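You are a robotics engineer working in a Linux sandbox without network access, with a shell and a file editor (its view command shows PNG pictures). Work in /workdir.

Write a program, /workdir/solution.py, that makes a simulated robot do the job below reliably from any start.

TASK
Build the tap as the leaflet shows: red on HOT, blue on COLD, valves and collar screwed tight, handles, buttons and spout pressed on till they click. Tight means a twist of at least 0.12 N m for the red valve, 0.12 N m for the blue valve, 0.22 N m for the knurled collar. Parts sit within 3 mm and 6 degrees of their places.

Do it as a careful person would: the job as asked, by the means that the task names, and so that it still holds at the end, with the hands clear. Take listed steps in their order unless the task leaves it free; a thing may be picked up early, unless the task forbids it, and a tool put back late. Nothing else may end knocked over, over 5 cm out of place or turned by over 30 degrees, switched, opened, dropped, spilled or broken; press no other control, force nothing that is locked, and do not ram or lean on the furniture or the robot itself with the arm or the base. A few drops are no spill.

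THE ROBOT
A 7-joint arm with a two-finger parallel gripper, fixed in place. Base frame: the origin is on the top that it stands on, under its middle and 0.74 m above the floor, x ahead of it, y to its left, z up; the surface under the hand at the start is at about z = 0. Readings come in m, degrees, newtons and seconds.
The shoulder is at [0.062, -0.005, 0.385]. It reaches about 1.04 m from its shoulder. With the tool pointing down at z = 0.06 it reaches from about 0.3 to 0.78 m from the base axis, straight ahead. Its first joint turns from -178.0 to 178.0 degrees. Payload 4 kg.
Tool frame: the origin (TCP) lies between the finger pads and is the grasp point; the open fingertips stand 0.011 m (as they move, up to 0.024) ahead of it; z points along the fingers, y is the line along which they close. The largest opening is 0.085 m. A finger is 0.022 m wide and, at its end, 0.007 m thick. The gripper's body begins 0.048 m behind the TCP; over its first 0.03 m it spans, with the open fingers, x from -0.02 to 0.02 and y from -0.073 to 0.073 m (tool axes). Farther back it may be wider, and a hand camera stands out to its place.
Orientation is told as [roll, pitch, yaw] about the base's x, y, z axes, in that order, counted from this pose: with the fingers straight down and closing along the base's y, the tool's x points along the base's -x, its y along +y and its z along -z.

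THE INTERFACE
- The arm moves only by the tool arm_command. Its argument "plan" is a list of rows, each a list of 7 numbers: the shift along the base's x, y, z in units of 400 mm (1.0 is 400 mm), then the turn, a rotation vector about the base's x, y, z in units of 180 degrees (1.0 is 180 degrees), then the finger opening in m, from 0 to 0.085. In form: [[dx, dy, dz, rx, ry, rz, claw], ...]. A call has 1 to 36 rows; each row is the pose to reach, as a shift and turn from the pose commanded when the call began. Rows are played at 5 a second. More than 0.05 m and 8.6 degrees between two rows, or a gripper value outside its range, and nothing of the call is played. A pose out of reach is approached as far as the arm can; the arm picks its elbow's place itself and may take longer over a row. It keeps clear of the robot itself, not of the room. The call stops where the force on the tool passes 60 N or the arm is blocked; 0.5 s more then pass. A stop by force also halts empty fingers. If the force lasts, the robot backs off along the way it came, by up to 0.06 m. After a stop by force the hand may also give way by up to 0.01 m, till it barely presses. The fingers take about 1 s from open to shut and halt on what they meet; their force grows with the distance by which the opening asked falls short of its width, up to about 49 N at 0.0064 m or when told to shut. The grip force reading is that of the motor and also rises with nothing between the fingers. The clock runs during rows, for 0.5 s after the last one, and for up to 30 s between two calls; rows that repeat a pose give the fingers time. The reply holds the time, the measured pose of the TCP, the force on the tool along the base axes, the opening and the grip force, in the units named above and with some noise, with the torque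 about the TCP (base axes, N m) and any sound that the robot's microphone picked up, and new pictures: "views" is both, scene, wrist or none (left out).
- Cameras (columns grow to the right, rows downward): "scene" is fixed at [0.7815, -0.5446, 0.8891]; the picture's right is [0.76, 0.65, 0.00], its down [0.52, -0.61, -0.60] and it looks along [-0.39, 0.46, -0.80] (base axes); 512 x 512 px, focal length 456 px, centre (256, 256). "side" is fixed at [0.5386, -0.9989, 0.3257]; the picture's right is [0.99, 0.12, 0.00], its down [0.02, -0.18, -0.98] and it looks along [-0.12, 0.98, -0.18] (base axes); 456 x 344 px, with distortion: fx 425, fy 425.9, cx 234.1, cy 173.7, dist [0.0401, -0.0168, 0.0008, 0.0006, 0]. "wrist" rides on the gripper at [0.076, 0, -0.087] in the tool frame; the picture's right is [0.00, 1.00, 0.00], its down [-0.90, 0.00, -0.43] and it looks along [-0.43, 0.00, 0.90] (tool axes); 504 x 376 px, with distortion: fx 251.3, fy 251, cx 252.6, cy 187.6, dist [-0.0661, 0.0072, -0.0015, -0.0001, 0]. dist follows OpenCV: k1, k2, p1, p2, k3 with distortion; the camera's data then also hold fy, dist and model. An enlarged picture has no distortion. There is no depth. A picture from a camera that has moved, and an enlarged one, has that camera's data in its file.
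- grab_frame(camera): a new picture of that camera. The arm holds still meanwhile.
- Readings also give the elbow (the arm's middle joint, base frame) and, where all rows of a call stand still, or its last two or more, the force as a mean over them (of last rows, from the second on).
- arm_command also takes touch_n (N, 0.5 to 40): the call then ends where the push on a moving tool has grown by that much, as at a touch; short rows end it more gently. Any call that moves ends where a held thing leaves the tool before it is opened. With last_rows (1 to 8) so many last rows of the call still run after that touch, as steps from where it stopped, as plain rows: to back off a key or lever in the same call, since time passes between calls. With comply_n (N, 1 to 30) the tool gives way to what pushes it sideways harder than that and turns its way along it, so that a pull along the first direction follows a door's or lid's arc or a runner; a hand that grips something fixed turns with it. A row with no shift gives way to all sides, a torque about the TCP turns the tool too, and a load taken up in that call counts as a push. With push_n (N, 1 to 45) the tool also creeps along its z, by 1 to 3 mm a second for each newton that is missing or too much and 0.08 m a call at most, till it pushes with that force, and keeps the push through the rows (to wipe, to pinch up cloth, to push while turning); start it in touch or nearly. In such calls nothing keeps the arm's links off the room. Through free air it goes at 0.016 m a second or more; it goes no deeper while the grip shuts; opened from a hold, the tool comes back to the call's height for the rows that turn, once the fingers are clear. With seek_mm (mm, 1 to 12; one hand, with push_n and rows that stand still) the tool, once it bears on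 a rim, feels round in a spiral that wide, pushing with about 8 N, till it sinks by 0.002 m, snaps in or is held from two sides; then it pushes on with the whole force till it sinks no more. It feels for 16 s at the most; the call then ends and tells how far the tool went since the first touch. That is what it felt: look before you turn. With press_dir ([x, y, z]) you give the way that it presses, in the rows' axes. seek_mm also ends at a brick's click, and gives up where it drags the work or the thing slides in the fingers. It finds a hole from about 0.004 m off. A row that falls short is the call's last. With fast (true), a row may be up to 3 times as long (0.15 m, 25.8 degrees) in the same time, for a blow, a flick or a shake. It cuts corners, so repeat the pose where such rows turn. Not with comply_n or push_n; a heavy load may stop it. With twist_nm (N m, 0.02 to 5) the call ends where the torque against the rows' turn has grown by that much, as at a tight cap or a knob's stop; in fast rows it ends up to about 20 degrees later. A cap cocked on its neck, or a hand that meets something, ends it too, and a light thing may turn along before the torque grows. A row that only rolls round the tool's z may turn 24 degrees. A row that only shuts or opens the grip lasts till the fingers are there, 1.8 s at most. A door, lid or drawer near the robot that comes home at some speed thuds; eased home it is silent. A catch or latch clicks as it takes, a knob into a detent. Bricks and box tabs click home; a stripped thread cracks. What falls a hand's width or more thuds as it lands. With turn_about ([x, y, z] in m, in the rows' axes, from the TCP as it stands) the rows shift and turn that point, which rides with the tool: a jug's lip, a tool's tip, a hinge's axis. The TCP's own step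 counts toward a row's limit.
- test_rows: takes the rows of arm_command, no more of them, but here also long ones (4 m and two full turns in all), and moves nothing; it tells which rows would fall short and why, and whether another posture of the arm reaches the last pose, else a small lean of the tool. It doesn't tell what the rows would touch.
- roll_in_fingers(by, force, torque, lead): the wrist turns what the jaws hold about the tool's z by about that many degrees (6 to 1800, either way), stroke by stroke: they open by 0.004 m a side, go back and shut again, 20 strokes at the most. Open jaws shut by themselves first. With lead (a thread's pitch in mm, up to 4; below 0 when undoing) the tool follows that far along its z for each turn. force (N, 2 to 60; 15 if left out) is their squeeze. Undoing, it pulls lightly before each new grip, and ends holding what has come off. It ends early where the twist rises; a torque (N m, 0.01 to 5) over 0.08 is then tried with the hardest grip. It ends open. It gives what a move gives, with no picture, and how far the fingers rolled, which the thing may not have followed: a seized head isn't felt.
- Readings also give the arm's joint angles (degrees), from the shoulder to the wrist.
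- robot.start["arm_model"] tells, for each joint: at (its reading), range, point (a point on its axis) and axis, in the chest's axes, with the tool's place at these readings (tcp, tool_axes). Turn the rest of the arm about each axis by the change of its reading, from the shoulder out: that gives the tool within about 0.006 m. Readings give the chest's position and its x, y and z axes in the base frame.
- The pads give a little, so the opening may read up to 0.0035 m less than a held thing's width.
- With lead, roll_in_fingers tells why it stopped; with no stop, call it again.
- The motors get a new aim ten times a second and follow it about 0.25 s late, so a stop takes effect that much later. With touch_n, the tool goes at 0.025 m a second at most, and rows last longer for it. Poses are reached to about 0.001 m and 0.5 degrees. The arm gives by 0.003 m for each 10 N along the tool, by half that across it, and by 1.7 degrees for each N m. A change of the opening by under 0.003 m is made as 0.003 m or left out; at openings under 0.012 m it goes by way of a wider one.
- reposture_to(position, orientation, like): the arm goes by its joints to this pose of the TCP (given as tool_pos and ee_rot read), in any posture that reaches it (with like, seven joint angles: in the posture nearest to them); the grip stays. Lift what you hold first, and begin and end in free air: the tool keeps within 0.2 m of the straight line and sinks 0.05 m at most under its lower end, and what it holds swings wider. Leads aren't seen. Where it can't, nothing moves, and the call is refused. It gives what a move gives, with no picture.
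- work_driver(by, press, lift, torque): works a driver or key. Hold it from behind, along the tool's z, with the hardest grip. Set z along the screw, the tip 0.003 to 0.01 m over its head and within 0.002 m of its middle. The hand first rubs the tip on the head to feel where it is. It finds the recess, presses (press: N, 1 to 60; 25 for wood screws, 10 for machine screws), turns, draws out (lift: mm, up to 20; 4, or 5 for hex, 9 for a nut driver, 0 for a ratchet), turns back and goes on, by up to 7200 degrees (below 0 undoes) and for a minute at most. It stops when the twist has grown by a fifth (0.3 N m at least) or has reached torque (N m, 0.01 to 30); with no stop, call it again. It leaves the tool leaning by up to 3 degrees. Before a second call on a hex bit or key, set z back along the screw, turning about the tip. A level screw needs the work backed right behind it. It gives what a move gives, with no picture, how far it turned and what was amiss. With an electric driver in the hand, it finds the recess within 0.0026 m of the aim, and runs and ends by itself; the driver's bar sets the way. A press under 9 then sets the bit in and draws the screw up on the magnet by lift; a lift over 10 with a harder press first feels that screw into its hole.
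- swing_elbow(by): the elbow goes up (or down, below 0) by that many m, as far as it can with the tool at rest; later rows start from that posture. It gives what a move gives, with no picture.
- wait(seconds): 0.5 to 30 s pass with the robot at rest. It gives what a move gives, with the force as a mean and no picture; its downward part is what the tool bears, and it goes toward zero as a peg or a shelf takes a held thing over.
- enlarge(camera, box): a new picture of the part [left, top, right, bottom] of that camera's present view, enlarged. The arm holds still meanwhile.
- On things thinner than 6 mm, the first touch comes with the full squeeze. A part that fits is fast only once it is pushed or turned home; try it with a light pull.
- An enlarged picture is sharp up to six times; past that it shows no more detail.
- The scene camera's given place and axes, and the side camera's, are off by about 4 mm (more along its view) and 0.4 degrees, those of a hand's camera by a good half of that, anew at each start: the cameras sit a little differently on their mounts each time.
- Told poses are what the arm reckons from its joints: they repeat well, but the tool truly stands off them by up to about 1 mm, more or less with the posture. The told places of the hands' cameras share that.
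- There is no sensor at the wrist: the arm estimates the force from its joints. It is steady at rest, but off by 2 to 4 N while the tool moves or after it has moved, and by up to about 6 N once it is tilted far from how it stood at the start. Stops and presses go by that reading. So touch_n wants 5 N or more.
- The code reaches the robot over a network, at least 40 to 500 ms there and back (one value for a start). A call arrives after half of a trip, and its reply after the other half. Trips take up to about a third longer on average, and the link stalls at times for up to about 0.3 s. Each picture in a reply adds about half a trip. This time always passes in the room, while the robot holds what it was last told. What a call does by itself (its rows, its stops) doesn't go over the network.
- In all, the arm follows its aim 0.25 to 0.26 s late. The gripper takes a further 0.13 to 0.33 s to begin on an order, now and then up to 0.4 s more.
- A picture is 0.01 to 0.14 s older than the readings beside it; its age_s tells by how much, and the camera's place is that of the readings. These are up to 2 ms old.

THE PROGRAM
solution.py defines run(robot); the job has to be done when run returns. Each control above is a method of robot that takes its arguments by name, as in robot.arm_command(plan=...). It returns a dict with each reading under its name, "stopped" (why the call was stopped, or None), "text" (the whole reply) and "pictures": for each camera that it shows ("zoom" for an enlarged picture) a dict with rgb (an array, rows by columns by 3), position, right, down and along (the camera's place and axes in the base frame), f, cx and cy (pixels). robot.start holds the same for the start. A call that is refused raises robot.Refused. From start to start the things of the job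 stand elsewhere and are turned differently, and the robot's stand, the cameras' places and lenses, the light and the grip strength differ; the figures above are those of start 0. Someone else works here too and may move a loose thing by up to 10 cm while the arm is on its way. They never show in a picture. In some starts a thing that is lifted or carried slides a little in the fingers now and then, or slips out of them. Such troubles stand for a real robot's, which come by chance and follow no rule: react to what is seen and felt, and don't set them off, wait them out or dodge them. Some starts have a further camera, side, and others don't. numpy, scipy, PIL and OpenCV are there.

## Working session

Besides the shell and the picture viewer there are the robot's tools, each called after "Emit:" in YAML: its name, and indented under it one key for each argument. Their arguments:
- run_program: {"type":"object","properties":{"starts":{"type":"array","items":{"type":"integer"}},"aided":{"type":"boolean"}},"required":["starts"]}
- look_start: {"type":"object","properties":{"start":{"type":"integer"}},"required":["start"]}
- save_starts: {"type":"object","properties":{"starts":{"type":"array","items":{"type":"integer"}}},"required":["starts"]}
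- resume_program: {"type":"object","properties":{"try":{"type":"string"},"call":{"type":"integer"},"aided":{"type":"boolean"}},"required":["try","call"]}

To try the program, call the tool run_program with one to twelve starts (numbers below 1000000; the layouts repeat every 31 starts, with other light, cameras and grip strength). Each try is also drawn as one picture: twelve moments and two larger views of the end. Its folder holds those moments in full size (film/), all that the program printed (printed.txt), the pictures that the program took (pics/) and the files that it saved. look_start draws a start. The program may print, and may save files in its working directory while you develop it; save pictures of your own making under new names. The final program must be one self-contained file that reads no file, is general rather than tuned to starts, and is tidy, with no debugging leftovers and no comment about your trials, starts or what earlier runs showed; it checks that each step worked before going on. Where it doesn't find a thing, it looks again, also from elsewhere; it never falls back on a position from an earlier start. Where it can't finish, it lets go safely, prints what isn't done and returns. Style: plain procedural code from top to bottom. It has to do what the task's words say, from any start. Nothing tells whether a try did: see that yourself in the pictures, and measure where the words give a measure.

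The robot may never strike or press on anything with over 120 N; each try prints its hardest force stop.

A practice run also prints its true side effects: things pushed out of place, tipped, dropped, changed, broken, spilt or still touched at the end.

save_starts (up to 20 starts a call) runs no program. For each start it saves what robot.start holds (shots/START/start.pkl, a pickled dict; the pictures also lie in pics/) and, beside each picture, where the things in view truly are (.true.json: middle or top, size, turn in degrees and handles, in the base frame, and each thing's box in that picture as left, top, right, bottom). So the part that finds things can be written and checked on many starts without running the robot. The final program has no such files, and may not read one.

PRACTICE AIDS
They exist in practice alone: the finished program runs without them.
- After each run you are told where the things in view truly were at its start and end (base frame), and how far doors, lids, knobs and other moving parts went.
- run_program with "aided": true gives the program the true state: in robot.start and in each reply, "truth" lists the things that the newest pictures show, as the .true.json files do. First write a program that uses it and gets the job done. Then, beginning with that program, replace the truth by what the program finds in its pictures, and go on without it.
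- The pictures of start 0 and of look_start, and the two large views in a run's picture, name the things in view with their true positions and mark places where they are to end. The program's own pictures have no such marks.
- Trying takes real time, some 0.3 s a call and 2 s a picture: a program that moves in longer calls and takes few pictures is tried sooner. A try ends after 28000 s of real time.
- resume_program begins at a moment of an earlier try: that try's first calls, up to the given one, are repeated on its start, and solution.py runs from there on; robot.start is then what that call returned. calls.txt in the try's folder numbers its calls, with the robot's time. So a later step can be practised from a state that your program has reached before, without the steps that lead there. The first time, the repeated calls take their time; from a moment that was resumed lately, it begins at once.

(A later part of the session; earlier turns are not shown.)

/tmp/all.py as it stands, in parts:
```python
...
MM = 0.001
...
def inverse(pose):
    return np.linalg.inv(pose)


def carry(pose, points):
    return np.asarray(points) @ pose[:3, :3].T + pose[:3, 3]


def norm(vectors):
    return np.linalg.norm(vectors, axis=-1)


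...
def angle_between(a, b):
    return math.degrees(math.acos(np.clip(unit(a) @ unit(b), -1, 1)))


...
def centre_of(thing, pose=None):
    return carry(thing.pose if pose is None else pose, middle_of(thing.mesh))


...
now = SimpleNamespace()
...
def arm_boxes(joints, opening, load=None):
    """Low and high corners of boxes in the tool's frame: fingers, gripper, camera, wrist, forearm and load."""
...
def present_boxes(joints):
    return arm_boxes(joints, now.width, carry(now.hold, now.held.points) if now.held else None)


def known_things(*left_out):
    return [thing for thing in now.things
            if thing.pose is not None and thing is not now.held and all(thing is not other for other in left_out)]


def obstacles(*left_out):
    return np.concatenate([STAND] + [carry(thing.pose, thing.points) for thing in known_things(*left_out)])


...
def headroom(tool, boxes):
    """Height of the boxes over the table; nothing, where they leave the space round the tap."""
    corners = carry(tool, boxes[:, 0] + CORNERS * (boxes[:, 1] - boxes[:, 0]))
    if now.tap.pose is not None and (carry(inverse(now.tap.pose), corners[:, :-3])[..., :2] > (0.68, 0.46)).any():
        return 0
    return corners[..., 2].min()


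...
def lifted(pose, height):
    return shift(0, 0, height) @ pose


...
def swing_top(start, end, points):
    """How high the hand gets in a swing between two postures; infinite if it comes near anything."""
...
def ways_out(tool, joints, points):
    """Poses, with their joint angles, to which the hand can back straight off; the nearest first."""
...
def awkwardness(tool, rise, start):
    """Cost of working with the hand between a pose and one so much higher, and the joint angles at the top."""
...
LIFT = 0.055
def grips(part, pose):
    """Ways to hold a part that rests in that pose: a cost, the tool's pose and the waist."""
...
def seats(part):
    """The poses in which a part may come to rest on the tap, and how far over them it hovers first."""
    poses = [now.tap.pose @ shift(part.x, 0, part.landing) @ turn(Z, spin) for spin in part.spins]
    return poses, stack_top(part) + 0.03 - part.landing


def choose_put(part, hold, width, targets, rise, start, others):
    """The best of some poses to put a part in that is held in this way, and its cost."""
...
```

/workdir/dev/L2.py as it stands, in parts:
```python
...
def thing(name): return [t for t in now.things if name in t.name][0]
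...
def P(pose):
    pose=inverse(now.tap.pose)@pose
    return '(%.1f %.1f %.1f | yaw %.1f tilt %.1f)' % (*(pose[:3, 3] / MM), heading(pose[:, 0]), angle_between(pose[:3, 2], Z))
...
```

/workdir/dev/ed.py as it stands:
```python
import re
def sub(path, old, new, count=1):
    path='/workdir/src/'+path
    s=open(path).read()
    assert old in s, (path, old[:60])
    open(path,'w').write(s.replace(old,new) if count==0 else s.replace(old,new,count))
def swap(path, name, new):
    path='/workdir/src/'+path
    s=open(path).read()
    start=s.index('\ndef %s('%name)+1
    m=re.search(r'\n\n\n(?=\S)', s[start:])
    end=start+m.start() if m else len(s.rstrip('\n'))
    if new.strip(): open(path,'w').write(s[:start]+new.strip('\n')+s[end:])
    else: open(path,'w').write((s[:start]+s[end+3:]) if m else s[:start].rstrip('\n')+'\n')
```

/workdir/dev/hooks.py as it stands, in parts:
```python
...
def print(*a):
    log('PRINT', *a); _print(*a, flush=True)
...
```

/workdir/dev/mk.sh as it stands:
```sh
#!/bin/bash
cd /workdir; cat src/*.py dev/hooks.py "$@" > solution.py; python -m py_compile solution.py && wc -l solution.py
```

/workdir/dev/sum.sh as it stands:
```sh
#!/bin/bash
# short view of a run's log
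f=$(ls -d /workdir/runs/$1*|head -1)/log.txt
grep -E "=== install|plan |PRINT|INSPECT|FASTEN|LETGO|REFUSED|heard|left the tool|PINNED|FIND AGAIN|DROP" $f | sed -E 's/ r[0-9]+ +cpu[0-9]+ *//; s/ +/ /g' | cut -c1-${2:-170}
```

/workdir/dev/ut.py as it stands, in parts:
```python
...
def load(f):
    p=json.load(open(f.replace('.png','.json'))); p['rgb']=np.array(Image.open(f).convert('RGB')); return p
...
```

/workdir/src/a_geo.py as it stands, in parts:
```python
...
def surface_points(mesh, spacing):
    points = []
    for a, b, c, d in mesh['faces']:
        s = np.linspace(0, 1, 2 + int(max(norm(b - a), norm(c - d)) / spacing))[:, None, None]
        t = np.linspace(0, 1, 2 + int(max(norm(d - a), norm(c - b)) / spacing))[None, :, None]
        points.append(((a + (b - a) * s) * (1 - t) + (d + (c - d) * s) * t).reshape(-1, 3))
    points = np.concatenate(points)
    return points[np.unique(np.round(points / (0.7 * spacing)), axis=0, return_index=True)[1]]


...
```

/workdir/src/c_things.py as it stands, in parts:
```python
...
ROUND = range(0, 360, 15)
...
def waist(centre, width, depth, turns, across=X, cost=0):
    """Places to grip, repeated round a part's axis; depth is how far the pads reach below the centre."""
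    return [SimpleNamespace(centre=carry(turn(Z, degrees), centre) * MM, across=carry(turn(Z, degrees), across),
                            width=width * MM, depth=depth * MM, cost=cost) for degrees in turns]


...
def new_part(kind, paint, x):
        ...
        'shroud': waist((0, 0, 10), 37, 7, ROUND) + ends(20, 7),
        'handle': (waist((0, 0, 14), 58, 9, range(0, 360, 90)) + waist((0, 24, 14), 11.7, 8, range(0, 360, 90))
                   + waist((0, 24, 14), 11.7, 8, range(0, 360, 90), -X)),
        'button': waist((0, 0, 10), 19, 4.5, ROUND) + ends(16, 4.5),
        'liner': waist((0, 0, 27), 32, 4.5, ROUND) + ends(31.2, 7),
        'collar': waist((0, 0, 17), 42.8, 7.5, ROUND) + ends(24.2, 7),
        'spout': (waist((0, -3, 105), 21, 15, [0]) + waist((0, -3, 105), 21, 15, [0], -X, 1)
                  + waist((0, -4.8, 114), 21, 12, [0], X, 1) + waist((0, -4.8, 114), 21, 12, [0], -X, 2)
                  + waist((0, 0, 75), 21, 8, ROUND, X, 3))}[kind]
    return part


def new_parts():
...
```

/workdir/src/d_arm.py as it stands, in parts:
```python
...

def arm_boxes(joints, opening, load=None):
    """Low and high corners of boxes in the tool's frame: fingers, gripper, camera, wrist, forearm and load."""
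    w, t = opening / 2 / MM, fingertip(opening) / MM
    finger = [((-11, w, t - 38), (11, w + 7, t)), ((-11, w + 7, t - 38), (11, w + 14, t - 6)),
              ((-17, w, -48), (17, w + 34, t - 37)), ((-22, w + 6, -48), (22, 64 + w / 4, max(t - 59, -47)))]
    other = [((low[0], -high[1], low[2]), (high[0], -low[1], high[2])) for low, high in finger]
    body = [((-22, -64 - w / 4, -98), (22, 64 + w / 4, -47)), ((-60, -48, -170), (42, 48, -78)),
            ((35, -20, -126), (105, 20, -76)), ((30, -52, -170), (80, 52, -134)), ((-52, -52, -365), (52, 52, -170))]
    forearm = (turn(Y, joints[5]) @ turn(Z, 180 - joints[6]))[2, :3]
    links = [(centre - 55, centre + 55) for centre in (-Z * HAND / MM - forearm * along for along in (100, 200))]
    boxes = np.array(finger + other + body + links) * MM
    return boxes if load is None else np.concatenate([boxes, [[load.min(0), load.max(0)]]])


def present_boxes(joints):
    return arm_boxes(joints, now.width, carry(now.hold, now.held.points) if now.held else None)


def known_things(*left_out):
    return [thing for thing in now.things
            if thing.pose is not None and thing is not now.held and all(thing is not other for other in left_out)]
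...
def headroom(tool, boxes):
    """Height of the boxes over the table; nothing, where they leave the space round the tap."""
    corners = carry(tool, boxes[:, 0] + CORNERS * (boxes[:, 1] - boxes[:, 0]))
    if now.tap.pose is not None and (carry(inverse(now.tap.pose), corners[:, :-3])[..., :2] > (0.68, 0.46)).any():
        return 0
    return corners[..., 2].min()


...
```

```bash
cd /workdir && cat > dev/p7.py <<'EOF'
exec(open('/workdir/dev/L2.py').read())
def which(tool,boxes,pts,lim=0.003):
    local=carry(inverse(tool),pts); out=[]
    for i,(lo,hi) in enumerate(boxes):
        d=norm(np.maximum(np.maximum(lo-local,local-hi),0)); j=d.argmin()
        if d[j]<lim: out.append((i,float(round(d[j]/MM,1)),np.round(carry(inverse(now.tap.pose),pts[j])/MM).astype(int).tolist()))
    return out
for f in sys.argv[2:]:
    vars(now).update(pickle.load(open(f,'rb'))); part=thing(sys.argv[1]); print('==',f,P(part.pose),np.round(carry(inverse(now.tap.pose),centre_of(part))/MM))
    for t in known_things(part):
        d=norm(carry(t.pose,t.points)-centre_of(part)).min()
        if d<0.08: print('   near',t.name,round(d/MM),np.round(carry(inverse(now.tap.pose),centre_of(t))/MM))
    others=obstacles(part); n=0
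    for extra,tool,place in grips(part,part.pose):
        if extra>place.cost: continue
        n+=1
        if n>14: break
        c,j=awkwardness(tool,LIFT,now.joints); J=j if j is not None else now.joints
        print('  w%.0f %.0f/%.1f awk %.1f head %.1f'%(place.width/MM,angle_between(tool[:3,2],-Z),tool[2,0],c,headroom(tool,arm_boxes(J,place.width))/MM),which(tool,arm_boxes(J,place.width+.006),others))
EOF
python dev/p7.py button /tmp/fail_button_50_7.pkl /tmp/fail_button_50_8.pkl;  python dev/p7.py spout /tmp/fail_spout_90_3.pkl
```

```text
== /tmp/fail_button_50_7.pkl (-224.6 13.8 4.8 | yaw -107.4 tilt 50.1) [-219.   11.   10.]
   near tap 58 [ 0.  0. 41.]
   near holder 18 [-253.   52.   17.]
   near spout 43 [-253.   -3.   78.]
  w19 7/0.0 awk 6.5 head 3.7 [(3, 0.0, [-257, -44, 71]), (8, 0.0, [-260, -58, 103]), (9, 0.0, [-262, -41, 134])]
  w19 17/0.3 awk inf head 3.7 [(3, 0.0, [-252, -55, 70]), (4, 0.5, [-228, 27, 33]), (5, 2.0, [-228, 31, 33]), (6, 2.6, [-244, 43, 78]), (7, 0.0, [-246, 41, 74]), (8, 0.0, [-262, -57, 99]), (9, 0.0, [-262, -41, 134])]
  w19 17/-0.3 awk 0.7 head 3.7 [(3, 0.0, [-243, -57, 70]), (4, 1.8, [-228, 27, 15]), (8, 0.0, [-243, -58, 79]), (9, 0.0, [-262, -41, 134]), (10, 0.0, [-101, -14, 84])]
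  w19 31/0.5 awk inf head 3.7 [(3, 0.0, [-255, -55, 70]), (4, 0.0, [-228, 27, 33]), (5, 0.8, [-228, 35, 33]), (6, 0.0, [-253, 39, 66]), (7, 0.0, [-258, 40, 66]), (8, 0.0, [-263, -55, 83]), (9, 0.0, [-262, -41, 134]), (10, 0.0, [-260, -13, 150])]
  w19 31/-0.5 awk 1.2 head 3.7 [(4, 0.0, [-228, 27, 19]), (9, 0.3, [-242, -42, 124]), (10, 0.0, [-105, -11, 63]), (11, 0.8, [-81, -5, 115])]
  w19 45/0.7 awk inf head 3.7 [(3, 0.0, [-264, -48, 71]), (4, 0.0, [-236, 27, 33]), (5, 0.0, [-234, 36, 33]), (6, 0.0, [-244, 30, 33]), (7, 0.0, [-263, 47, 50]), (8, 0.0, [-262, 41, 100]), (9, 0.0, [-262, 28, 126]), (10, 0.0, [-262, -13, 148])]
  w19 45/-0.7 awk 2.2 head 3.7 [(4, 0.8, [-228, 27, 22]), (9, 0.0, [-102, -1, 80]), (10, 0.0, [-105, -11, 40]), (11, 0.0, [-87, -2, 105])]
  w19 60/0.9 awk 4.2 head 3.7 [(4, 0.0, [-238, 30, 33]), (5, 0.0, [-236, 35, 33]), (6, 0.0, [-262, 35, 33]), (7, 0.0, [-270, 46, 33]), (8, 0.0, [-262, 47, 54]), (10, 0.0, [-262, -13, 148])]
  w19 18/0.0 awk 1.0 head 0.8 [(4, 1.5, [-228, 27, 12]), (5, 1.5, [-228, 27, 29]), (8, 0.0, [-248, -61, 83]), (9, 0.0, [-262, -58, 91])]
  w19 23/0.2 awk 1.6 head 0.8 [(4, 0.2, [-228, 27, 29]), (5, 0.0, [-228, 27, 33]), (6, 1.0, [-246, 41, 82]), (7, 0.0, [-250, 38, 82]), (8, 0.0, [-264, -57, 70]), (9, 0.0, [-262, -57, 87])]
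  w19 23/-0.2 awk 1.0 head 0.8 [(4, 0.0, [-228, 27, 19]), (5, 1.3, [-228, 31, 26]), (9, 0.0, [-260, -58, 107]), (10, 0.0, [-95, -11, 80])]
  w19 35/0.5 awk 2.2 head 0.8 [(4, 0.2, [-228, 27, 29]), (5, 0.0, [-228, 27, 29]), (6, 0.0, [-253, 38, 70]), (7, 0.0, [-260, 41, 74]), (8, 0.0, [-264, -57, 70]), (9, 0.0, [-262, -57, 87]), (10, 0.0, [-255, -44, 137])]
  w19 35/-0.5 awk 1.4 head 0.8 [(4, 0.0, [-228, 27, 22]), (5, 0.0, [-228, 27, 29]), (10, 0.0, [-105, -11, 57]), (11, 0.2, [-90, -26, 113])]
  w19 48/0.7 awk 3.1 head 0.8 [(4, 0.0, [-232, 27, 29]), (5, 0.0, [-236, 27, 33]), (6, 0.0, [-262, 47, 62]), (7, 0.0, [-262, 47, 54]), (8, 0.0, [-264, -57, 70]), (9, 0.0, [-262, -57, 99]), (10, 0.0, [-263, -41, 125])]
== /tmp/fail_button_50_8.pkl (-14.6 77.6 4.4 | yaw 68.1 tilt 50.1) [-8. 77. 10.]
   near tap 27 [ 0.  0. 41.]
   near leaflet 72 [ 38. 243. 127.]
   near liner 14 [-31.  63.  16.]
  w19 18/0.0 awk 1.6 head 0.8 [(4, 0.0, [-21, 71, 19]), (5, 0.0, [-20, 66, 31])]
  w19 23/0.2 awk 1.8 head 0.8 [(4, 0.0, [-23, 71, 17]), (5, 0.0, [-20, 66, 31])]
  w19 23/-0.2 awk inf head 0.8 [(4, 0.0, [-22, 76, 32]), (5, 0.0, [-20, 66, 31])]
  w19 35/0.5 awk 2.4 head 0.8 [(4, 0.0, [-25, 72, 21]), (5, 0.0, [-20, 66, 31]), (7, 0.9, [12, 14, 70]), (9, 0.0, [86, 19, 105])]
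  w19 35/-0.5 awk inf head 0.8 [(3, 2.0, [-20, 168, 33]), (4, 0.0, [-24, 73, 32]), (5, 0.0, [-20, 66, 31]), (8, 2.6, [-20, 171, 38]), (11, 0.0, [-120, 216, 118])]
  w19 48/0.7 awk inf head 0.8 [(4, 0.0, [-25, 72, 26]), (5, 0.0, [-20, 66, 31]), (7, 0.0, [13, 14, 69]), (8, 1.0, [64, 5, 104]), (9, 0.0, [75, 11, 63])]
  w19 48/-0.7 awk inf head 0.8 [(3, 0.0, [-31, 165, 28]), (4, 0.0, [-29, 77, 32]), (5, 0.0, [-20, 66, 31]), (6, 2.1, [-39, 76, 32]), (8, 0.0, [-60, 182, 58]), (9, 0.0, [-118, 205, 98]), (10, 1.7, [-153, 168, 33]), (11, 0.0, [-154, 194, 78]), (12, 0.0, [-244, 263, 229]), (13, 0.0, [-244, 232, 346])]
  w19 62/0.8 awk inf head -3.5 [(4, 0.0, [-22, 69, 28]), (5, 0.0, [-19, 62, 32]), (7, 0.0, [13, 14, 69]), (8, 0.0, [72, 0, 70]), (9, 0.0, [73, 5, 46])]
  w19 7/0.0 awk 3.6 head 3.8 [(4, 0.0, [-20, 66, 10]), (5, 0.0, [-3, 50, 20]), (7, 0.0, [-5, 16, 75]), (8, 2.3, [0, 16, 82])]
  w19 16/0.3 awk 1.6 head 3.8 [(4, 0.0, [-20, 66, 14]), (5, 0.0, [-3, 50, 20]), (7, 0.0, [-5, 16, 75]), (8, 0.2, [5, 16, 82])]
  w19 16/-0.3 awk inf head 3.8 [(4, 0.0, [-22, 69, 31]), (5, 0.0, [-20, 61, 24])]
  w19 31/0.5 awk inf head 3.8 [(4, 0.0, [-21, 68, 19]), (5, 0.0, [-20, 61, 24]), (7, 0.0, [-5, 16, 81]), (8, 0.0, [10, 13, 81]), (9, 0.0, [86, 21, 104])]
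  w19 31/-0.5 awk inf head 3.8 [(4, 0.0, [-22, 69, 31]), (5, 0.0, [-20, 61, 24])]
  w19 45/0.7 awk inf head 3.8 [(4, 0.0, [-21, 68, 21]), (5, 0.0, [-3, 50, 20]), (7, 0.0, [5, 16, 75]), (8, 0.9, [75, 9, 90]), (9, 0.0, [84, 18, 57])]
== /tmp/fail_spout_90_3.pkl (-6.8 -69.0 12.0 | yaw 167.0 tilt 90.1) [  69. -120.   12.]
   near tap 70 [ 0.  0. 41.]
  w21 15/0.0 awk 1.0 head -0.3 [(0, 0.0, [60, -48, 20]), (1, 0.0, [60, -44, 20]), (2, 0.0, [75, -11, 52]), (3, 0.0, [73, -5, 52]), (8, 0.0, [73, -5, 63]), (9, 0.0, [87, -2, 91])]
  w21 21/0.2 awk 1.3 head -0.3 [(0, 0.0, [63, -50, 10]), (1, 0.0, [63, -46, 20]), (2, 0.0, [75, -11, 52]), (3, 0.0, [73, -5, 52]), (8, 0.0, [73, -5, 69]), (9, 0.0, [87, -2, 94])]
  w21 21/-0.2 awk 1.0 head -0.3 [(0, 0.0, [57, -50, 10]), (1, 0.0, [55, -44, 20]), (2, 1.8, [75, -11, 46]), (3, 0.0, [35, 0, 44]), (8, 0.0, [72, 0, 69]), (9, 0.0, [87, -2, 102])]
  w21 33/0.5 awk 2.0 head -0.3 [(0, 0.0, [57, -50, 10]), (1, 0.0, [63, -46, 20]), (2, 0.0, [80, -14, 40]), (3, 0.0, [80, -14, 57]), (8, 0.0, [82, 6, 64]), (9, 0.0, [87, -2, 99]), (10, 0.0, [85, -26, 110])]
  w21 33/-0.5 awk 1.6 head -0.3 [(0, 0.0, [57, -50, 15]), (1, 0.0, [55, -44, 20]), (2, 1.1, [42, -18, 20]), (3, 0.0, [20, 0, 42]), (8, 0.0, [-4, 14, 82]), (9, 0.0, [-16, -12, 69]), (11, 0.0, [-88, 6, 115])]
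  w21 47/0.7 awk inf head -0.3 [(0, 0.0, [57, -50, 15]), (1, 0.0, [60, -44, 20]), (2, 0.0, [80, -14, 40]), (3, 0.0, [90, -18, 57]), (8, 0.0, [98, -6, 64]), (9, 0.0, [109, -4, 105]), (10, 0.2, [95, -26, 110])]
  w21 47/-0.7 awk 2.7 head -0.3 [(0, 0.0, [51, -50, 20]), (1, 0.0, [47, -46, 20]), (2, 0.0, [33, -22, 20]), (3, 0.0, [13, -14, 31]), (8, 0.0, [-20, 0, 64]), (9, 0.0, [-16, -12, 53]), (10, 0.0, [-85, -46, 20]), (11, 0.0, [-108, 0, 69]), (12, 0.0, [-93, -2, 102])]
  w21 61/0.8 awk inf head -0.3 [(0, 0.0, [57, -50, 15]), (1, 0.0, [60, -44, 20]), (2, 0.0, [84, -18, 35]), (3, 0.0, [105, -11, 40]), (8, 0.0, [129, -19, 20])]
  w21 0/0.0 awk 1.0 head 4.0 [(0, 0.0, [63, -50, 5]), (1, 0.0, [60, -48, 20]), (3, 0.0, [73, -5, 69]), (8, 0.0, [78, -7, 75]), (9, 0.0, [86, -28, 107])]
  w21 15/0.3 awk 1.3 head 4.0 [(0, 0.0, [57, -50, 10]), (1, 0.0, [60, -48, 20]), (3, 0.0, [73, -5, 69]), (8, 0.0, [105, -11, 70]), (9, 0.0, [86, -28, 107])]
  w21 15/-0.3 awk 2.2 head 4.0 [(0, 0.0, [57, -50, 15]), (1, 0.0, [55, -44, 20]), (3, 0.0, [75, -11, 70]), (8, 0.0, [73, -5, 82]), (9, 0.9, [4, -20, 94])]
  w21 30/0.5 awk inf head 4.0 [(0, 0.0, [57, -50, 15]), (1, 0.0, [60, -48, 20]), (3, 0.0, [80, -14, 69]), (8, 0.0, [100, -14, 70]), (9, 0.0, [90, -26, 113])]
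  w21 30/-0.5 awk 1.8 head 4.0 [(0, 0.0, [57, -50, 20]), (1, 0.0, [55, -44, 20]), (3, 1.1, [19, -4, 58]), (8, 0.0, [10, -13, 81]), (9, 0.0, [0, -21, 85])]
  w21 45/0.7 awk 3.3 head 4.0 [(0, 0.0, [57, -50, 20]), (1, 0.0, [63, -46, 20]), (2, 1.7, [97, -21, 27]), (3, 0.0, [90, -18, 69]), (8, 0.0, [105, -11, 69])]
```

```bash
cd /workdir && cat > dev/p8.py <<'EOF'
exec(open('/workdir/dev/p7.py').read().split('for f in')[0])
for f in sys.argv[2:]:
    vars(now).update(pickle.load(open(f,'rb'))); part=thing(sys.argv[1]); now.held=part
    c,put=choose_put(part,now.hold,now.width,*seats(part),now.joints,obstacles(part)); goal=lifted(put.target@inverse(now.hold),put.rise)
    pts=obstacles()
    print(f,np.round(now.joints),np.round(put.joints))
    for nm,pose,j in (('start',now.tool,now.joints),('goal',goal,put.joints)):
        print(nm,'top',swing_top(j,j,pts),'head',headroom(pose,present_boxes(j)),which(pose,present_boxes(j),pts,0.02))
        for p,a in ways_out(pose,j,pts): print('   out',np.round(p[:3,3]-pose[:3,3],2),swing_top(a,a,pts),which(p,present_boxes(a),pts,0.02))
EOF
python dev/p8.py spout /tmp/fail_spout_90_0.pkl /tmp/fail_spout_-90_1.pkl
```

```text
/tmp/fail_spout_90_0.pkl [ 22.  78.   0.  45.  -5. 102.  -6.] [ 72.  35.   0. 128. -89. -42.  23.]
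start top inf head -0.015572403895592848 [(7, 10.8, [92, -29, 107]), (8, 11.3, [92, -29, 107])]
goal top 0.20854890540859738 head 0.11567520282400955 []
   out [0.   0.   0.04] 0.2485489054085974 []
   out [0.   0.   0.08] 0.28854890540859746 []
   out [0.   0.   0.14] 0.3485489054085973 []
   out [0.  0.  0.2] 0.408548905408597 []
/tmp/fail_spout_-90_1.pkl [ -1.  64.   0.  85. -27.  71. -20.] [ 28.  63.   0.  55. -20. 102. 154.]
start top inf head -0.015572403895592862 [(15, 14.0, [57, -50, 20])]
goal top 0.20857907155046881 head 0.11567520282400955 []
   out [0.   0.   0.04] 0.2485790715504687 []
   out [-0.04 -0.04  0.06] 0.2669526265572033 []
   out [-0.07 -0.06  0.1 ] 0.3107327928122546 []
   out [-0.1  -0.09  0.15] 0.35451295906730573 []
```

```bash
cd /workdir && cat > /tmp/e.py <<'EOF'
exec(open('/workdir/dev/ed.py').read())
sub('a_geo.py',"return points[np.unique(np.round(points / (0.7 * spacing)), axis=0, return_index=True)[1]]","return points[np.sort(np.unique(np.round(points / (0.7 * spacing)), axis=0, return_index=True)[1])]")
sub('d_arm.py',"def arm_boxes(joints, opening, load=None):","def arm_boxes(joints, opening):")
sub('d_arm.py',"fingers, gripper, camera, wrist, forearm and load.","fingers, gripper, camera, wrist and forearm.")
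sub('d_arm.py','''    boxes = np.array(finger + other + body + links) * MM
    return boxes if load is None else np.concatenate([boxes, [[load.min(0), load.max(0)]]])
''','''    return np.array(finger + other + body + links) * MM
''')
swap('d_arm.py','present_boxes','''
def present_boxes(joints):
    """The arm's boxes, and after them those of the part that it holds."""
    pieces = np.array_split(carry(now.hold, now.held.points), 1 + int(now.held.size / 0.04)) if now.held else []
    return np.array([*arm_boxes(joints, now.width), *[(piece.min(0), piece.max(0)) for piece in pieces]])
''')
sub('d_arm.py',"corners[:, :-3]","corners[:, :13]")
EOF
python /tmp/e.py
(timeout 550 python dev/mc.py 026 spout "[90,-90]" 5 1 > /tmp/m1.txt 2>&1 &  timeout 550 python dev/mc.py 025_start1 spout "[90,-90]" 4 0 > /tmp/m2.txt 2>&1; wait); cat /tmp/m1.txt /tmp/m2.txt
```

```text
-- spout 90 [ 269. -148.]
spout                plan  0.8s route 10.9s  pick 33/-0.5 w21 put 60/0.9 cost 4.2 top 246 end 206 len 534
-- spout 90 [ 197. -110.]
spout                plan  0.6s route 5.5s  pick 33/0.5 w21 put 60/-0.9 cost 3.9 top 242 end 202 len 341
-- spout 90 [ -28. -218.]
spout                plan  0.7s route 4.2s  pick 33/0.5 w21 put 60/-0.9 cost 4.0 top 246 end 206 len 331
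-- spout 90 [277.  13.]
spout                plan  0.4s route 7.3s  pick 33/0.5 w21 put 60/-0.9 cost 4.0 top 246 end 206 len 393
-- spout 90 [  10. -225.]
spout                plan  0.7s route 20.2s  pick 33/0.5 w21 put 60/-0.9 cost 4.7 top 246 end 206 len 689
-- spout -90 [  56. -169.]
spout                plan  0.7s route 1.5s  pick 47/0.7 w21 put 45/-0.7 cost 3.0 top 231 end 208 len 261
-- spout -90 [ 172. -195.]
spout                plan  0.4s route 3.2s  pick 45/0.7 w21 put 45/-0.7 cost 2.9 top 248 end 208 len 363
-- spout -90 [-185. -238.]
spout                plan  0.4s route 18.7s  pick 45/0.7 w21 put 45/-0.7 cost 3.0 top 248 end 208 len 561
-- spout -90 [217.  72.]
spout                plan  1.1s route 12.2s  pick 47/-0.7 w21 put 45/0.7 cost 3.0 top 282 end 208 len 303
-- spout -90 [-136. -267.]
spout                plan  0.5s route 28.8s  pick 45/-0.7 w21 put 45/0.7 cost 3.5 top 307 end 208 len 1366
-- spout 90 [  82. -165.]
spout                plan  0.4s route 27.0s  pick 45/-0.7 w21 put 45/0.7 cost 3.2 top 261 end 209 len 741
-- spout 90 [261.  48.]
spout                plan  6.4s route 0.2s DETOUR (178.3 -133.3 11.8 | yaw 167.0 tilt 90.0) pick 0/0.0 w21 put 0/0.0 cost 0.5 top 83 end 83 len 313
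spout                plan  0.4s route 15.7s  pick 45/-0.7 w21 put 45/0.7 cost 3.1 top 249 end 209 len 724
-- spout 90 [ 214. -257.]
spout                plan  0.5s route 13.4s  pick 45/-0.7 w21 put 45/0.7 cost 2.9 top 272 end 209 len 758
-- spout 90 [  69. -120.]
FAIL there is no room to grip it
     [('carry_part', 15), ('plan_pick', 1303)]
-- spout -90 [289.  -3.]
spout                plan  6.8s route 0.1s DETOUR (218.6 -305.7 11.8 | yaw -13.0 tilt 90.0) pick 0/0.0 w21 put 0/0.0 cost 0.5 top 83 end 83 len 232
spout                plan  0.4s route 2.0s  pick 45/-0.7 w21 put 45/0.7 cost 2.7 top 249 end 209 len 381
-- spout -90 [  57. -138.]
spout                plan  0.4s route 0.5s  pick 45/-0.7 w21 put 45/0.7 cost 3.3 top 223 end 209 len 247
-- spout -90 [ 234. -181.]
spout                plan  0.5s route 1.5s  pick 33/-0.5 w21 put 60/0.9 cost 4.3 top 236 end 207 len 400
-- spout -90 [ -98. -211.]
spout                plan  0.2s route 1.6s  pick 45/-0.7 w21 put 45/0.7 cost 3.1 top 223 end 209 len 307
```

```bash
cd /workdir && cat > /tmp/e.py <<'EOF'
exec(open('/workdir/dev/ed.py').read())
sub('c_things.py','''                  + waist((0, 0, 75), 21, 8, ROUND, X, 3))}[kind]
''','''                  + waist((0, 0, 75), 21, 8, ROUND, X, 3)
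                  + [place for pose in map(spout_line, (40, 120, 150, 180, 210, 240)) for way in (1, -1)
                     for place in waist(pose[:3, 3] / MM, 21, 8, [0], way * pose[:3, 1], 4)])}[kind]
''')
EOF
python /tmp/e.py; dev/mk.sh
cat > /tmp/bg.sh <<'EOF'
cd /workdir
for k in "red_valve [90,0]" "shroud [0,90,180]" "red_handle [0,180,27]" "red_button [0,90,180]" "liner [0,82,180]" "collar [0,90,180]"; do
 set -- $k; n=${1//_/ }; n=${n##* }
 nice python dev/mc.py 025_start0 $n "$2" 6 3 > /tmp/mc_${n}_table.txt 2>&1
 nice python dev/mc.py 025_start0 $n "$2" 4 4 board > /tmp/mc_${n}_board.txt 2>&1
done
EOF
set -f; nohup bash -f /tmp/bg.sh > /dev/null 2>&1 &
```

```text
1764 solution.py
```

Emit:
run_program:
  starts: [0,3,4,5]
  aided: true

```text
start 0: the program ran to its end; ended at 1128 s after 425 calls; force stops 0; side effects: none; picture: runs/027_start0/film.png
truly, at the start (base frame, m): valve shroud middle [0.418, -0.153, 0.01], turned -159.0 degrees; valve shroud middle [0.288, -0.113, 0.01], turned -117.0 degrees; white spout liner middle [0.334, -0.201, 0.016], turned -24.0 degrees; red valve middle [0.366, 0.033, 0.012], turned -64.0 degrees; red cross handle middle [0.722, -0.199, 0.011], turned 116.0 degrees; red index button middle [0.493, 0.077, 0.008], turned -177.0 degrees; blue valve middle [0.319, 0.221, 0.012], turned 71.0 degrees; blue cross handle middle [0.528, -0.276, 0.011], turned 23.0 degrees; blue index button middle [0.61, -0.218, 0.008], turned -176.0 degrees; knurled collar middle [0.63, -0.271, 0.012], turned -135.0 degrees; swan neck spout middle [0.323, 0.111, 0.081], turned -45.0 degrees; leaflet middle [0.738, 0.111, 0.133], turned -33.0 degrees
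truly, at the end (base frame, m): valve shroud middle [0.439, 0.0, 0.08], turned -90.0 degrees; valve shroud middle [0.566, -0.127, 0.08], turned -90.0 degrees; white spout liner middle [0.502, -0.064, 0.076], turned -1.0 degrees; red valve middle [0.438, 0.0, 0.078], turned 0.0 degrees; red cross handle middle [0.438, 0.0, 0.104], turned 135.0 degrees; red index button middle [0.438, 0.0, 0.118], turned 137.0 degrees; blue valve middle [0.566, -0.127, 0.078], turned 173.0 degrees; blue cross handle middle [0.566, -0.127, 0.104], turned 45.0 degrees; blue index button middle [0.566, -0.127, 0.118], turned -45.0 degrees; knurled collar middle [0.502, -0.064, 0.083], turned -83.0 degrees; swan neck spout middle [0.466, -0.099, 0.131], turned -45.0 degrees; leaflet middle [0.738, 0.111, 0.133], turned -33.0 degrees
The tap is built.
real 920

start 3: the simulator could not run this start; take another

start 4: the program ran to its end; ended at 103 s after 43 calls; force stops 0; side effects: none; picture: runs/027_start4/film.png
truly, at the start (base frame, m): valve shroud middle [0.816, 0.265, 0.01], turned 31.0 degrees; valve shroud middle [0.653, 0.102, 0.01], turned -90.0 degrees; white spout liner middle [0.652, 0.184, 0.016], turned 130.0 degrees; red valve middle [0.427, 0.281, 0.012], turned -57.0 degrees; red cross handle middle [0.419, -0.047, 0.011], turned 30.0 degrees; red index button middle [0.335, 0.053, 0.008], turned 81.0 degrees; blue valve middle [0.296, 0.317, 0.012], turned 145.0 degrees; blue cross handle middle [0.672, -0.022, 0.011], turned 94.0 degrees; blue index button middle [0.73, 0.159, 0.008], turned -39.0 degrees; knurled collar middle [0.727, 0.382, 0.012], turned 113.0 degrees; swan neck spout middle [0.15, 0.207, 0.081], turned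 0.0 degrees; leaflet middle [0.336, 0.513, 0.133], turned 15.0 degrees
truly, at the end (base frame, m): valve shroud middle [0.816, 0.265, 0.01], turned 31.0 degrees; valve shroud middle [0.653, 0.102, 0.01], turned -90.0 degrees; white spout liner middle [0.652, 0.184, 0.016], turned 130.0 degrees; red valve middle [0.427, 0.281, 0.012], turned -57.0 degrees; red cross handle middle [0.419, -0.047, 0.011], turned 30.0 degrees; red index button middle [0.335, 0.053, 0.008], turned 81.0 degrees; blue valve middle [0.296, 0.317, 0.012], turned 145.0 degrees; blue cross handle middle [0.672, -0.022, 0.011], turned 94.0 degrees; blue index button middle [0.73, 0.159, 0.008], turned -39.0 degrees; knurled collar middle [0.727, 0.382, 0.012], turned 113.0 degrees; swan neck spout middle [0.15, 0.207, 0.081], turned 0.0 degrees; leaflet middle [0.336, 0.513, 0.133], turned 15.0 degrees
red valve on HOT: there is no room to grip it
red valve on HOT: there is no room to grip it
red valve on HOT: there is no room to grip it
red valve on HOT: there is no room to grip it
red valve on HOT: there is no room to grip it
red valve on HOT: there is no room to grip it
red valve on HOT: there is no room to grip it
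red valve on HOT: there is no room to grip it
red valve on HOT: there is no room to grip it
red valve on HOT: there is no room to grip it
red valve on HOT: there is no room to grip it
red valve on HOT: there is no room to grip it
red valve on HOT: there is no room to grip it
red valve on HOT: there is no room to grip it
red valve on HOT: there is no room to grip it
red valve on HOT: there is no room to grip it
red valve on HOT: there is no room to grip it
red valve on HOT: there is no room to grip it
red valve on HOT: there is no room to grip it
red valve on HOT: there is no room to grip it
red valve on HOT: there is no room to grip it
red valve on HOT: there is no room to grip it
red valve on HOT: there is no room to grip it
red valve on HOT: there is no room to grip it
Not done: red valve on HOT, blue valve on COLD, shroud on HOT, shroud on COLD, red handle on HOT, blue handle on COLD, red button on HOT, blue button on COLD, liner, collar, spout
real 1139

start 5: the program ran to its end; ended at 1092 s after 483 calls; force stops 0; side effects: none; picture: runs/027_start5/film.png
truly, at the start (base frame, m): valve shroud middle [0.166, -0.25, 0.01], turned 155.0 degrees; valve shroud middle [0.408, -0.26, 0.01], turned 135.0 degrees; white spout liner middle [0.651, 0.12, 0.016], turned -89.0 degrees; red valve middle [0.372, -0.04, 0.012], turned 16.0 degrees; red cross handle middle [0.344, -0.148, 0.011], turned -39.0 degrees; red index button middle [0.411, 0.103, 0.008], turned 65.0 degrees; blue valve middle [0.533, 0.33, 0.012], turned 111.0 degrees; blue cross handle middle [0.288, 0.124, 0.011], turned 101.0 degrees; blue index button middle [0.346, 0.078, 0.008], turned 149.0 degrees; knurled collar middle [0.585, -0.038, 0.012], turned 162.0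 degrees; swan neck spout middle [0.677, 0.243, 0.081], turned -135.0 degrees; leaflet middle [0.72, -0.164, 0.133], turned -131.0 degrees
truly, at the end (base frame, m): valve shroud middle [0.566, 0.127, 0.08], turned 150.0 degrees; valve shroud middle [0.438, 0.001, 0.08], turned 125.0 degrees; white spout liner middle [0.502, 0.064, 0.076], turned -61.0 degrees; red valve middle [0.566, 0.127, 0.078], turned 0.0 degrees; red cross handle middle [0.566, 0.127, 0.104], turned -45.0 degrees; red index button middle [0.566, 0.127, 0.118], turned 44.0 degrees; blue valve middle [0.438, 0.0, 0.078], turned 27.0 degrees; blue cross handle middle [0.438, 0.0, 0.104], turned 45.0 degrees; blue index button middle [0.438, 0.0, 0.118], turned -139.0 degrees; knurled collar middle [0.502, 0.064, 0.083], turned 156.0 degrees; swan neck spout middle [0.467, 0.099, 0.131], turned -135.0 degrees; leaflet middle [0.72, -0.164, 0.133], turned -131.0 degrees
red valve on HOT: the fingers did not close on it
red valve on HOT: the fingers did not close on it
shroud on COLD: the held thing left the tool; the commanded pose is now the measured one
shroud on COLD: it slipped out of the fingers
red handle on HOT: stopped in row 1: the held thing left the tool; the commanded pose is now the measured one
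red handle on HOT: it slipped out of the fingers
The tap is built.
real 960
```

```bash
cd /workdir; grep -E "KNOWN|camera" runs/027_start4/log.txt | cut -c1-200; python dev/p4.py 027_start4 "red valve" 40 2>&1 | cut -c1-220; dev/sum.sh 027_start5 | head -40
```

```text
[  52 c26  r50   cpu6  ]   camera wrist [ 2.273  -0.3755 -6.9266] [ 0.0317 -0.2639 -0.0272] tap [0.3974 0.2094 0.0005] -0.09513236135841602 [0.0008 0.0004 1.    ]
[  52 c28  r53   cpu6  ]   camera scene [-8.623  -5.9584  5.2514] [-0.2295 -0.0395  0.1358] tap [0.3974 0.2094 0.0005] -0.09513236135841602 [0.0008 0.0004 1.    ]
[  52 c42  r74   cpu13 ]   KNOWN tap (array([0.3975, 0.2094, 0.0415]), -0.1, '(-0.0 -0.0 0.0 | yaw 0.0 tilt 0.0)')
[  52 c42  r74   cpu13 ]   KNOWN leaflet (array([0.332 , 0.5146, 0.1332]), 14.6, '(-66.0 305.0 1.6 | yaw 14.7 tilt 0.0)')
[  52 c42  r74   cpu13 ]   KNOWN rack (array([0.2277, 0.0845, 0.0084]), -0.2, '(-169.5 -125.0 -0.2 | yaw -0.1 tilt 1.1)')
[  52 c42  r74   cpu13 ]   KNOWN holder (array([0.1428, 0.2617, 0.016 ]), -0.4, '(-254.7 51.9 -0.7 | yaw -0.3 tilt 0.0)')
[  52 c42  r74   cpu13 ]   KNOWN red valve on HOT (array([0.4241, 0.2806, 0.0123]), -56.7, '(49.9 86.6 12.0 | yaw -56.6 tilt 90.2)')
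[  52 c42  r74   cpu13 ]   KNOWN blue valve on COLD (array([0.2928, 0.3166, 0.0122]), 144.5, '(-121.1 84.2 11.5 | yaw 144.6 tilt 89.6)')
[  52 c42  r74   cpu13 ]   KNOWN shroud on HOT (array([0.8145, 0.2643, 0.0094]), -6.0, '(417.0 55.6 -0.7 | yaw -5.9 tilt 0.2)')
[  52 c42  r74   cpu13 ]   KNOWN shroud on COLD (array([0.6504, 0.1006, 0.0093]), 0.4, '(253.2 -108.4 -1.0 | yaw 0.5 tilt 0.2)')
[  52 c42  r74   cpu13 ]   KNOWN red handle on HOT (array([ 0.4163, -0.0478,  0.0112]), 29.7, '(19.3 -257.2 -0.3 | yaw 29.8 tilt 0.1)')
[  52 c42  r74   cpu13 ]   KNOWN blue handle on COLD (array([ 0.67  , -0.024 ,  0.0113]), 4.0, '(272.9 -233.0 -0.0 | yaw 4.1 tilt 0.1)')
[  52 c42  r74   cpu13 ]   KNOWN red button on HOT (array([0.3322, 0.0518, 0.008 ]), -6.1, '(-64.9 -157.7 -0.6 | yaw -6.0 tilt 0.1)')
[  52 c42  r74   cpu13 ]   KNOWN blue button on COLD (array([0.7284, 0.1574, 0.0081]), 0.1, '(331.1 -51.4 -0.1 | yaw 0.2 tilt 0.1)')
[  52 c42  r74   cpu13 ]   KNOWN liner (array([0.6504, 0.1827, 0.0158]), -0.1, '(252.8 -26.2 -0.1 | yaw 0.0 tilt 0.7)')
[  52 c42  r74   cpu13 ]   KNOWN collar (array([0.7257, 0.3821, 0.0131]), 6.3, '(327.8 173.4 0.9 | yaw 6.4 tilt 1.2)')
[  52 c42  r74   cpu13 ]   KNOWN spout (array([0.1429, 0.2068, 0.0779]), -0.4, '(-254.7 51.9 3.8 | yaw -0.3 tilt 3.2)')
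(49.9 86.6 12.0 | yaw -56.6 tilt 90.2) [0.4475 0.296  0.0124] axis in tap [-0.835  -0.5502 -0.0041] tap [0.3974 0.2094 0.0005] -0.09513236135841602
w28 tilt 0 camup 0.0 awk 0.4 head 2.2 [(0, 0.0, [27, 50, 5]), (1, 0.0, [45, 50, 10])]
w28 tilt 15 camup 0.3 awk 4.0 head 2.2 [(0, 0.0, [27, 50, 5]), (1, 0.0, [45, 50, 15]), (3, 0.0, [16, 12, 64]), (8, 0.0, [17, 8, 69])]
w28 tilt 15 camup -0.3 awk 0.5 head 2.2 [(0, 0.0, [27, 50, 10]), (1, 0.0, [45, 50, 10])]
w28 tilt 30 camup 0.5 awk 1.7 head 2.2 [(0, 0.0, [27, 50, 5]), (1, 0.0, [45, 50, 20]), (2, 0.0, [16, 12, 47]), (3, 0.0, [20, 0, 53]), (8, 0.0, [20, 0, 64]), (9, 0.0, [-15, -5, 81])]
w28 tilt 30 camup -0.5 awk 1.1 head 2.2 [(0, 0.0, [27, 50, 10]), (1, 0.0, [45, 50, 10])]
w28 tilt 45 camup 0.7 awk inf  r 0.268
w28 tilt 45 camup -0.7 awk 2.2 head 2.2 [(0, 0.0, [27, 50, 10]), (1, 0.0, [45, 50, 15])]
w28 tilt 60 camup 0.9 awk inf  r 0.274
w28 tilt 0 camup -0.0 awk inf  r 0.458
w28 tilt 15 camup 0.3 awk inf  r 0.542
w28 tilt 15 camup -0.3 awk inf  r 0.376
w28 tilt 30 camup 0.5 awk inf  r 0.623
w28 tilt 30 camup -0.5 awk inf  r 0.306
w28 tilt 45 camup 0.7 awk inf  r 0.696
w28 tilt 45 camup -0.7 awk inf  r 0.268
w28 tilt 60 camup 0.9 awk inf  r 0.760
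w56 tilt 0 camup -0.0 awk 1.0 head 6.7 [(0, 0.0, [3, 50, 10]), (1, 0.0, [-3, 50, 15])]
w56 tilt 15 camup 0.3 awk 1.5 head 6.7 [(0, 0.0, [3, 50, 15]), (1, 0.0, [-3, 50, 20])]
w56 tilt 15 camup -0.3 awk 0.9 head 6.7 [(0, 0.0, [3, 50, 10]), (1, 0.0, [-3, 50, 15]), (2, 0.0, [6, 19, 69]), (3, 0.0, [10, 17, 64]), (8, 0.0, [10, 17, 69])]
w56 tilt 30 camup 0.5 awk 2.2 head 6.7 [(0, 0.0, [3, 50, 15]), (1, 0.0, [-3, 50, 20])]
w56 tilt 30 camup -0.5 awk 1.4 head 6.7 [(0, 0.0, [3, 50, 10]), (1, 0.0, [-3, 50, 15]), (2, 0.0, [13, 14, 58]), (3, 0.0, [16, 12, 58]), (8, 0.0, [19, 4, 69]), (10, 0.0, [73, -5, 69])]
w56 tilt 45 camup 0.7 awk 3.1 head 6.7 [(0, 0.0, [3, 50, 15]), (1, 0.0, [-3, 50, 20]), (12, 0.0, [-104, 344, 249])]
w56 tilt 45 camup -0.7 awk 2.4 head 6.7 [(0, 0.0, [3, 50, 15]), (1, 0.0, [-3, 50, 15]), (2, 0.0, [17, 8, 47]), (3, 0.0, [18, 5, 42]), (8, 0.0, [20, 0, 47]), (9, 0.0, [108, 0, 69]), (10, 0.0, [98, -25, 24])]
w56 tilt 60 camup 0.9 awk 4.5 head 6.7 [(0, 0.0, [3, 50, 10]), (1, 0.0, [-3, 50, 20]), (9, 0.0, [-41, 246, 58]), (12, 0.0, [-182, 292, 198]), (13, 0.0, [-172, 326, 249])]
w56 tilt 0 camup 0.0 awk 0.5 head 6.7 [(4, 0.0, [3, 50, 10]), (5, 0.0, [-3, 50, 15])]
w56 tilt 15 camup 0.3 awk 1.0 head 6.7 [(4, 0.0, [3, 50, 10]), (5, 0.0, [-3, 50, 15]), (6, 0.0, [6, 19, 69]), (7, 0.0, [10, 17, 64]), (8, 0.0, [10, 17, 69])]
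w56 tilt 15 camup -0.3 awk 0.5 head 6.7 [(4, 0.0, [3, 50, 15]), (5, 0.0, [-3, 50, 20])]
w56 tilt 30 camup 0.5 awk 1.8 head 6.7 [(4, 0.0, [3, 50, 10]), (5, 0.0, [-3, 50, 15]), (6, 0.0, [13, 14, 58]), (7, 0.0, [16, 12, 58]), (8, 0.0, [19, 4, 69]), (9, 0.0, [105, 11, 69])]
w56 tilt 30 camup -0.5 awk 1.0 head 6.7 [(4, 0.0, [3, 50, 15]), (5, 0.0, [-3, 50, 20])]
w56 tilt 45 camup 0.7 awk 2.9 head 6.7 [(4, 0.0, [3, 50, 15]), (5, 0.0, [-3, 50, 15]), (6, 0.0, [17, 8, 47]), (7, 0.0, [18, 5, 42]), (8, 0.0, [20, 0, 47]), (9, 0.0, [108, 0, 46])]
w56 tilt 45 camup -0.7 awk 2.0 head 6.7 [(4, 0.0, [3, 50, 15]), (5, 0.0, [-3, 50, 20]), (12, 0.0, [-104, 344, 249])]
w56 tilt 60 camup 0.9 awk 4.4 head 6.7 [(4, 0.0, [3, 50, 15]), (5, 0.0, [-3, 50, 15]), (6, 0.0, [18, 9, 32]), (7, 0.0, [23, 5, 28]), (8, 0.0, [40, 9, 32]), (9, 0.0, [73, -5, 42])]
[ 55 c46 ] === install red valve on HOT
[ 55 c46 ] plan red valve on HOT tool (174.4 -2.8 30.7 | yaw 60.1 tilt 45.0) camup -0.71 width 0.0277 open 0.0337 J [-36. 59. 0. 102. -30. 61. -14.] 
[ 69 c55 ] PRINT red valve on HOT: the fingers did not close on it
[ 69 c55 ] plan red valve on HOT tool (174.2 -3.3 31.5 | yaw 60.7 tilt 45.0) camup -0.71 width 0.0277 open 0.0337 J [-36. 59. 0. 102. -30. 61. -13.] 
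[ 70 c57 ] plan red valve on HOT tool (173.1 -5.3 31.4 | yaw 60.2 tilt 45.0) camup -0.71 width 0.0277 open 0.0337 J [-36. 59. 0. 103. -31. 60. -13.] 
[ 79 c64 ] PRINT red valve on HOT: the fingers did not close on it
[ 79 c64 ] plan red valve on HOT tool (173.0 -5.4 31.6 | yaw 60.1 tilt 45.0) camup -0.71 width 0.0277 open 0.0337 J [-36. 59. 0. 103. -31. 60. -13.] 
[ 80 c66 ] plan red valve on HOT tool (167.9 -29.5 26.8 | yaw 150.3 tilt 0.5) camup -0.00 width 0.056 open 0.07200000000000001 J [ -6. 41. 0. 134. 5. 5. 17.] detour
[ 111 c81 ] LETGO red valve on HOT (151.2 110.3 12.2 | yaw 120.4 tilt 89.5)
[ 124 c89 ] PINNED red valve on HOT (array([175.5, 124.8, 11.8]), '(151.4 110.6 11.7 | yaw 120.5 tilt 89.9)') TRUE red valve [175. 124.9 12. ] yaw 121 tilt 90
[ 124 c89 ] plan red valve on HOT tool (186.6 131.3 27.4 | yaw -149.3 tilt 30.0) camup 0.50 width 0.0277 open 0.0437 J [-41. 54. 0. 100. -38. 47. 148.] 
[ 161 c108] LETGO red valve on HOT (-90.8 0.5 54.9 | yaw 134.8 tilt 0.2)
[ 170 c115] INSPECT red valve on HOT (-90.4 -0.5 56.5 | yaw 135.1 tilt 0.5)
[ 283 c122] FASTEN red valve on HOT True (-90.4 -0.5 53.4 | yaw 135.1 tilt 0.5)
[ 285 c125] INSPECT red valve on HOT (-90.0 -0.2 50.1 | yaw 134.9 tilt 0.1)
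[ 285 c125] === install blue valve on COLD
[ 285 c125] plan blue valve on COLD tool (-211.9 -169.2 25.8 | yaw 65.6 tilt 0.3) camup 0.00 width 0.056 open 0.07200000000000001 J [ 35. 57. 0. 77. -0. 46. -104.] detour
[ 312 c137] LETGO blue valve on COLD (-124.8 -236.2 12.3 | yaw -114.3 tilt 90.2)
[ 330 c146] PINNED blue valve on COLD (array([-149.9, -225. , 12. ]), '(-124.5 -236.6 12.2 | yaw -114.6 tilt 90.3)') TRUE blue valve [-150.9 -225.3 11.8] yaw 245 tilt 90
[ 330 c146] plan blue valve on COLD tool (-161.7 -219.7 27.6 | yaw 155.4 tilt 30.0) camup -0.50 width 0.0277 open 0.0437 J [ 36. 72. 0. 50. -7. 88. -13.] 
[ 395 c166] LETGO blue valve on COLD (90.0 -1.5 54.4 | yaw 165.1 tilt 0.1)
[ 409 c174] INSPECT blue valve on COLD (90.0 0.1 55.7 | yaw 161.7 tilt 0.4)
[ 532 c181] FASTEN blue valve on COLD True (90.0 0.1 52.4 | yaw 161.7 tilt 0.4)
[ 534 c184] INSPECT blue valve on COLD (90.4 0.3 51.6 | yaw 161.6 tilt 0.4)
[ 534 c184] === install shroud on HOT
[ 534 c184] plan shroud on HOT tool (460.9 -10.8 27.5 | yaw 92.1 tilt 15.0) camup -0.26 width 0.037 open 0.053 J [-61. 44. 0. 125. 12. 26. 7.] 
[ 564 c204] LETGO shroud on HOT (-90.0 0.9 69.4 | yaw 135.3 tilt 0.2)
[ 568 c208] INSPECT shroud on HOT (-90.3 0.5 69.5 | yaw 135.6 tilt 0.2)
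[ 568 c208] FASTEN shroud on HOT True (-90.3 0.5 69.5 | yaw 135.6 tilt 0.2)
[ 570 c210] INSPECT shroud on HOT (-90.3 0.5 69.5 | yaw 135.8 tilt 0.2)
[ 570 c210] === install shroud on COLD
[ 570 c210] plan shroud on COLD tool (296.4 167.4 27.6 | yaw 101.2 tilt 15.0) camup -0.26 width 0.037 open 0.053 J [-36. 53. 0. 91. 1. 51. 2.] 
[ 586 c220] . repos 0 (167.9 93.9 127.2 | yaw 95.6 tilt 14.5) w0.0 F [ 1.6 1.7 -0.2] J [-21 45 0 99 -5 50 -14] >> stopped: the held thing left the tool; the commanded pos
[ 586 c220] PRINT shroud on COLD: the held thing left the tool; the commanded pose is now the measured one
[ 586 c220] PRINT shroud on COLD: it slipped out of the fingers
[ 589 c222] FIND AGAIN shroud on COLD
[ 600 c230] PINNED shroud on COLD (array([184.7, 115.6, 10.3]), '(184.8 115.6 0.3 | yaw 140.5 tilt 0.5)') TRUE valve shroud [184.2 115.7 10. ] yaw 263 tilt 0
[ 600 c230] plan shroud on COLD tool (180.3 113.9 27.8 | yaw -159.5 tilt 15.0) camup -0.26 width 0.037 open 0.053 J [-10. 47. 0. 109. 29. 31. 49.] 
[ 631 c247] LETGO shroud on COLD (90.4 -0.4 69.3 | yaw 135.2 tilt 0.2)
[ 636 c251] INSPECT shroud on COLD (89.5 -0.3 70.3 | yaw 136.2 tilt 0.1)
```

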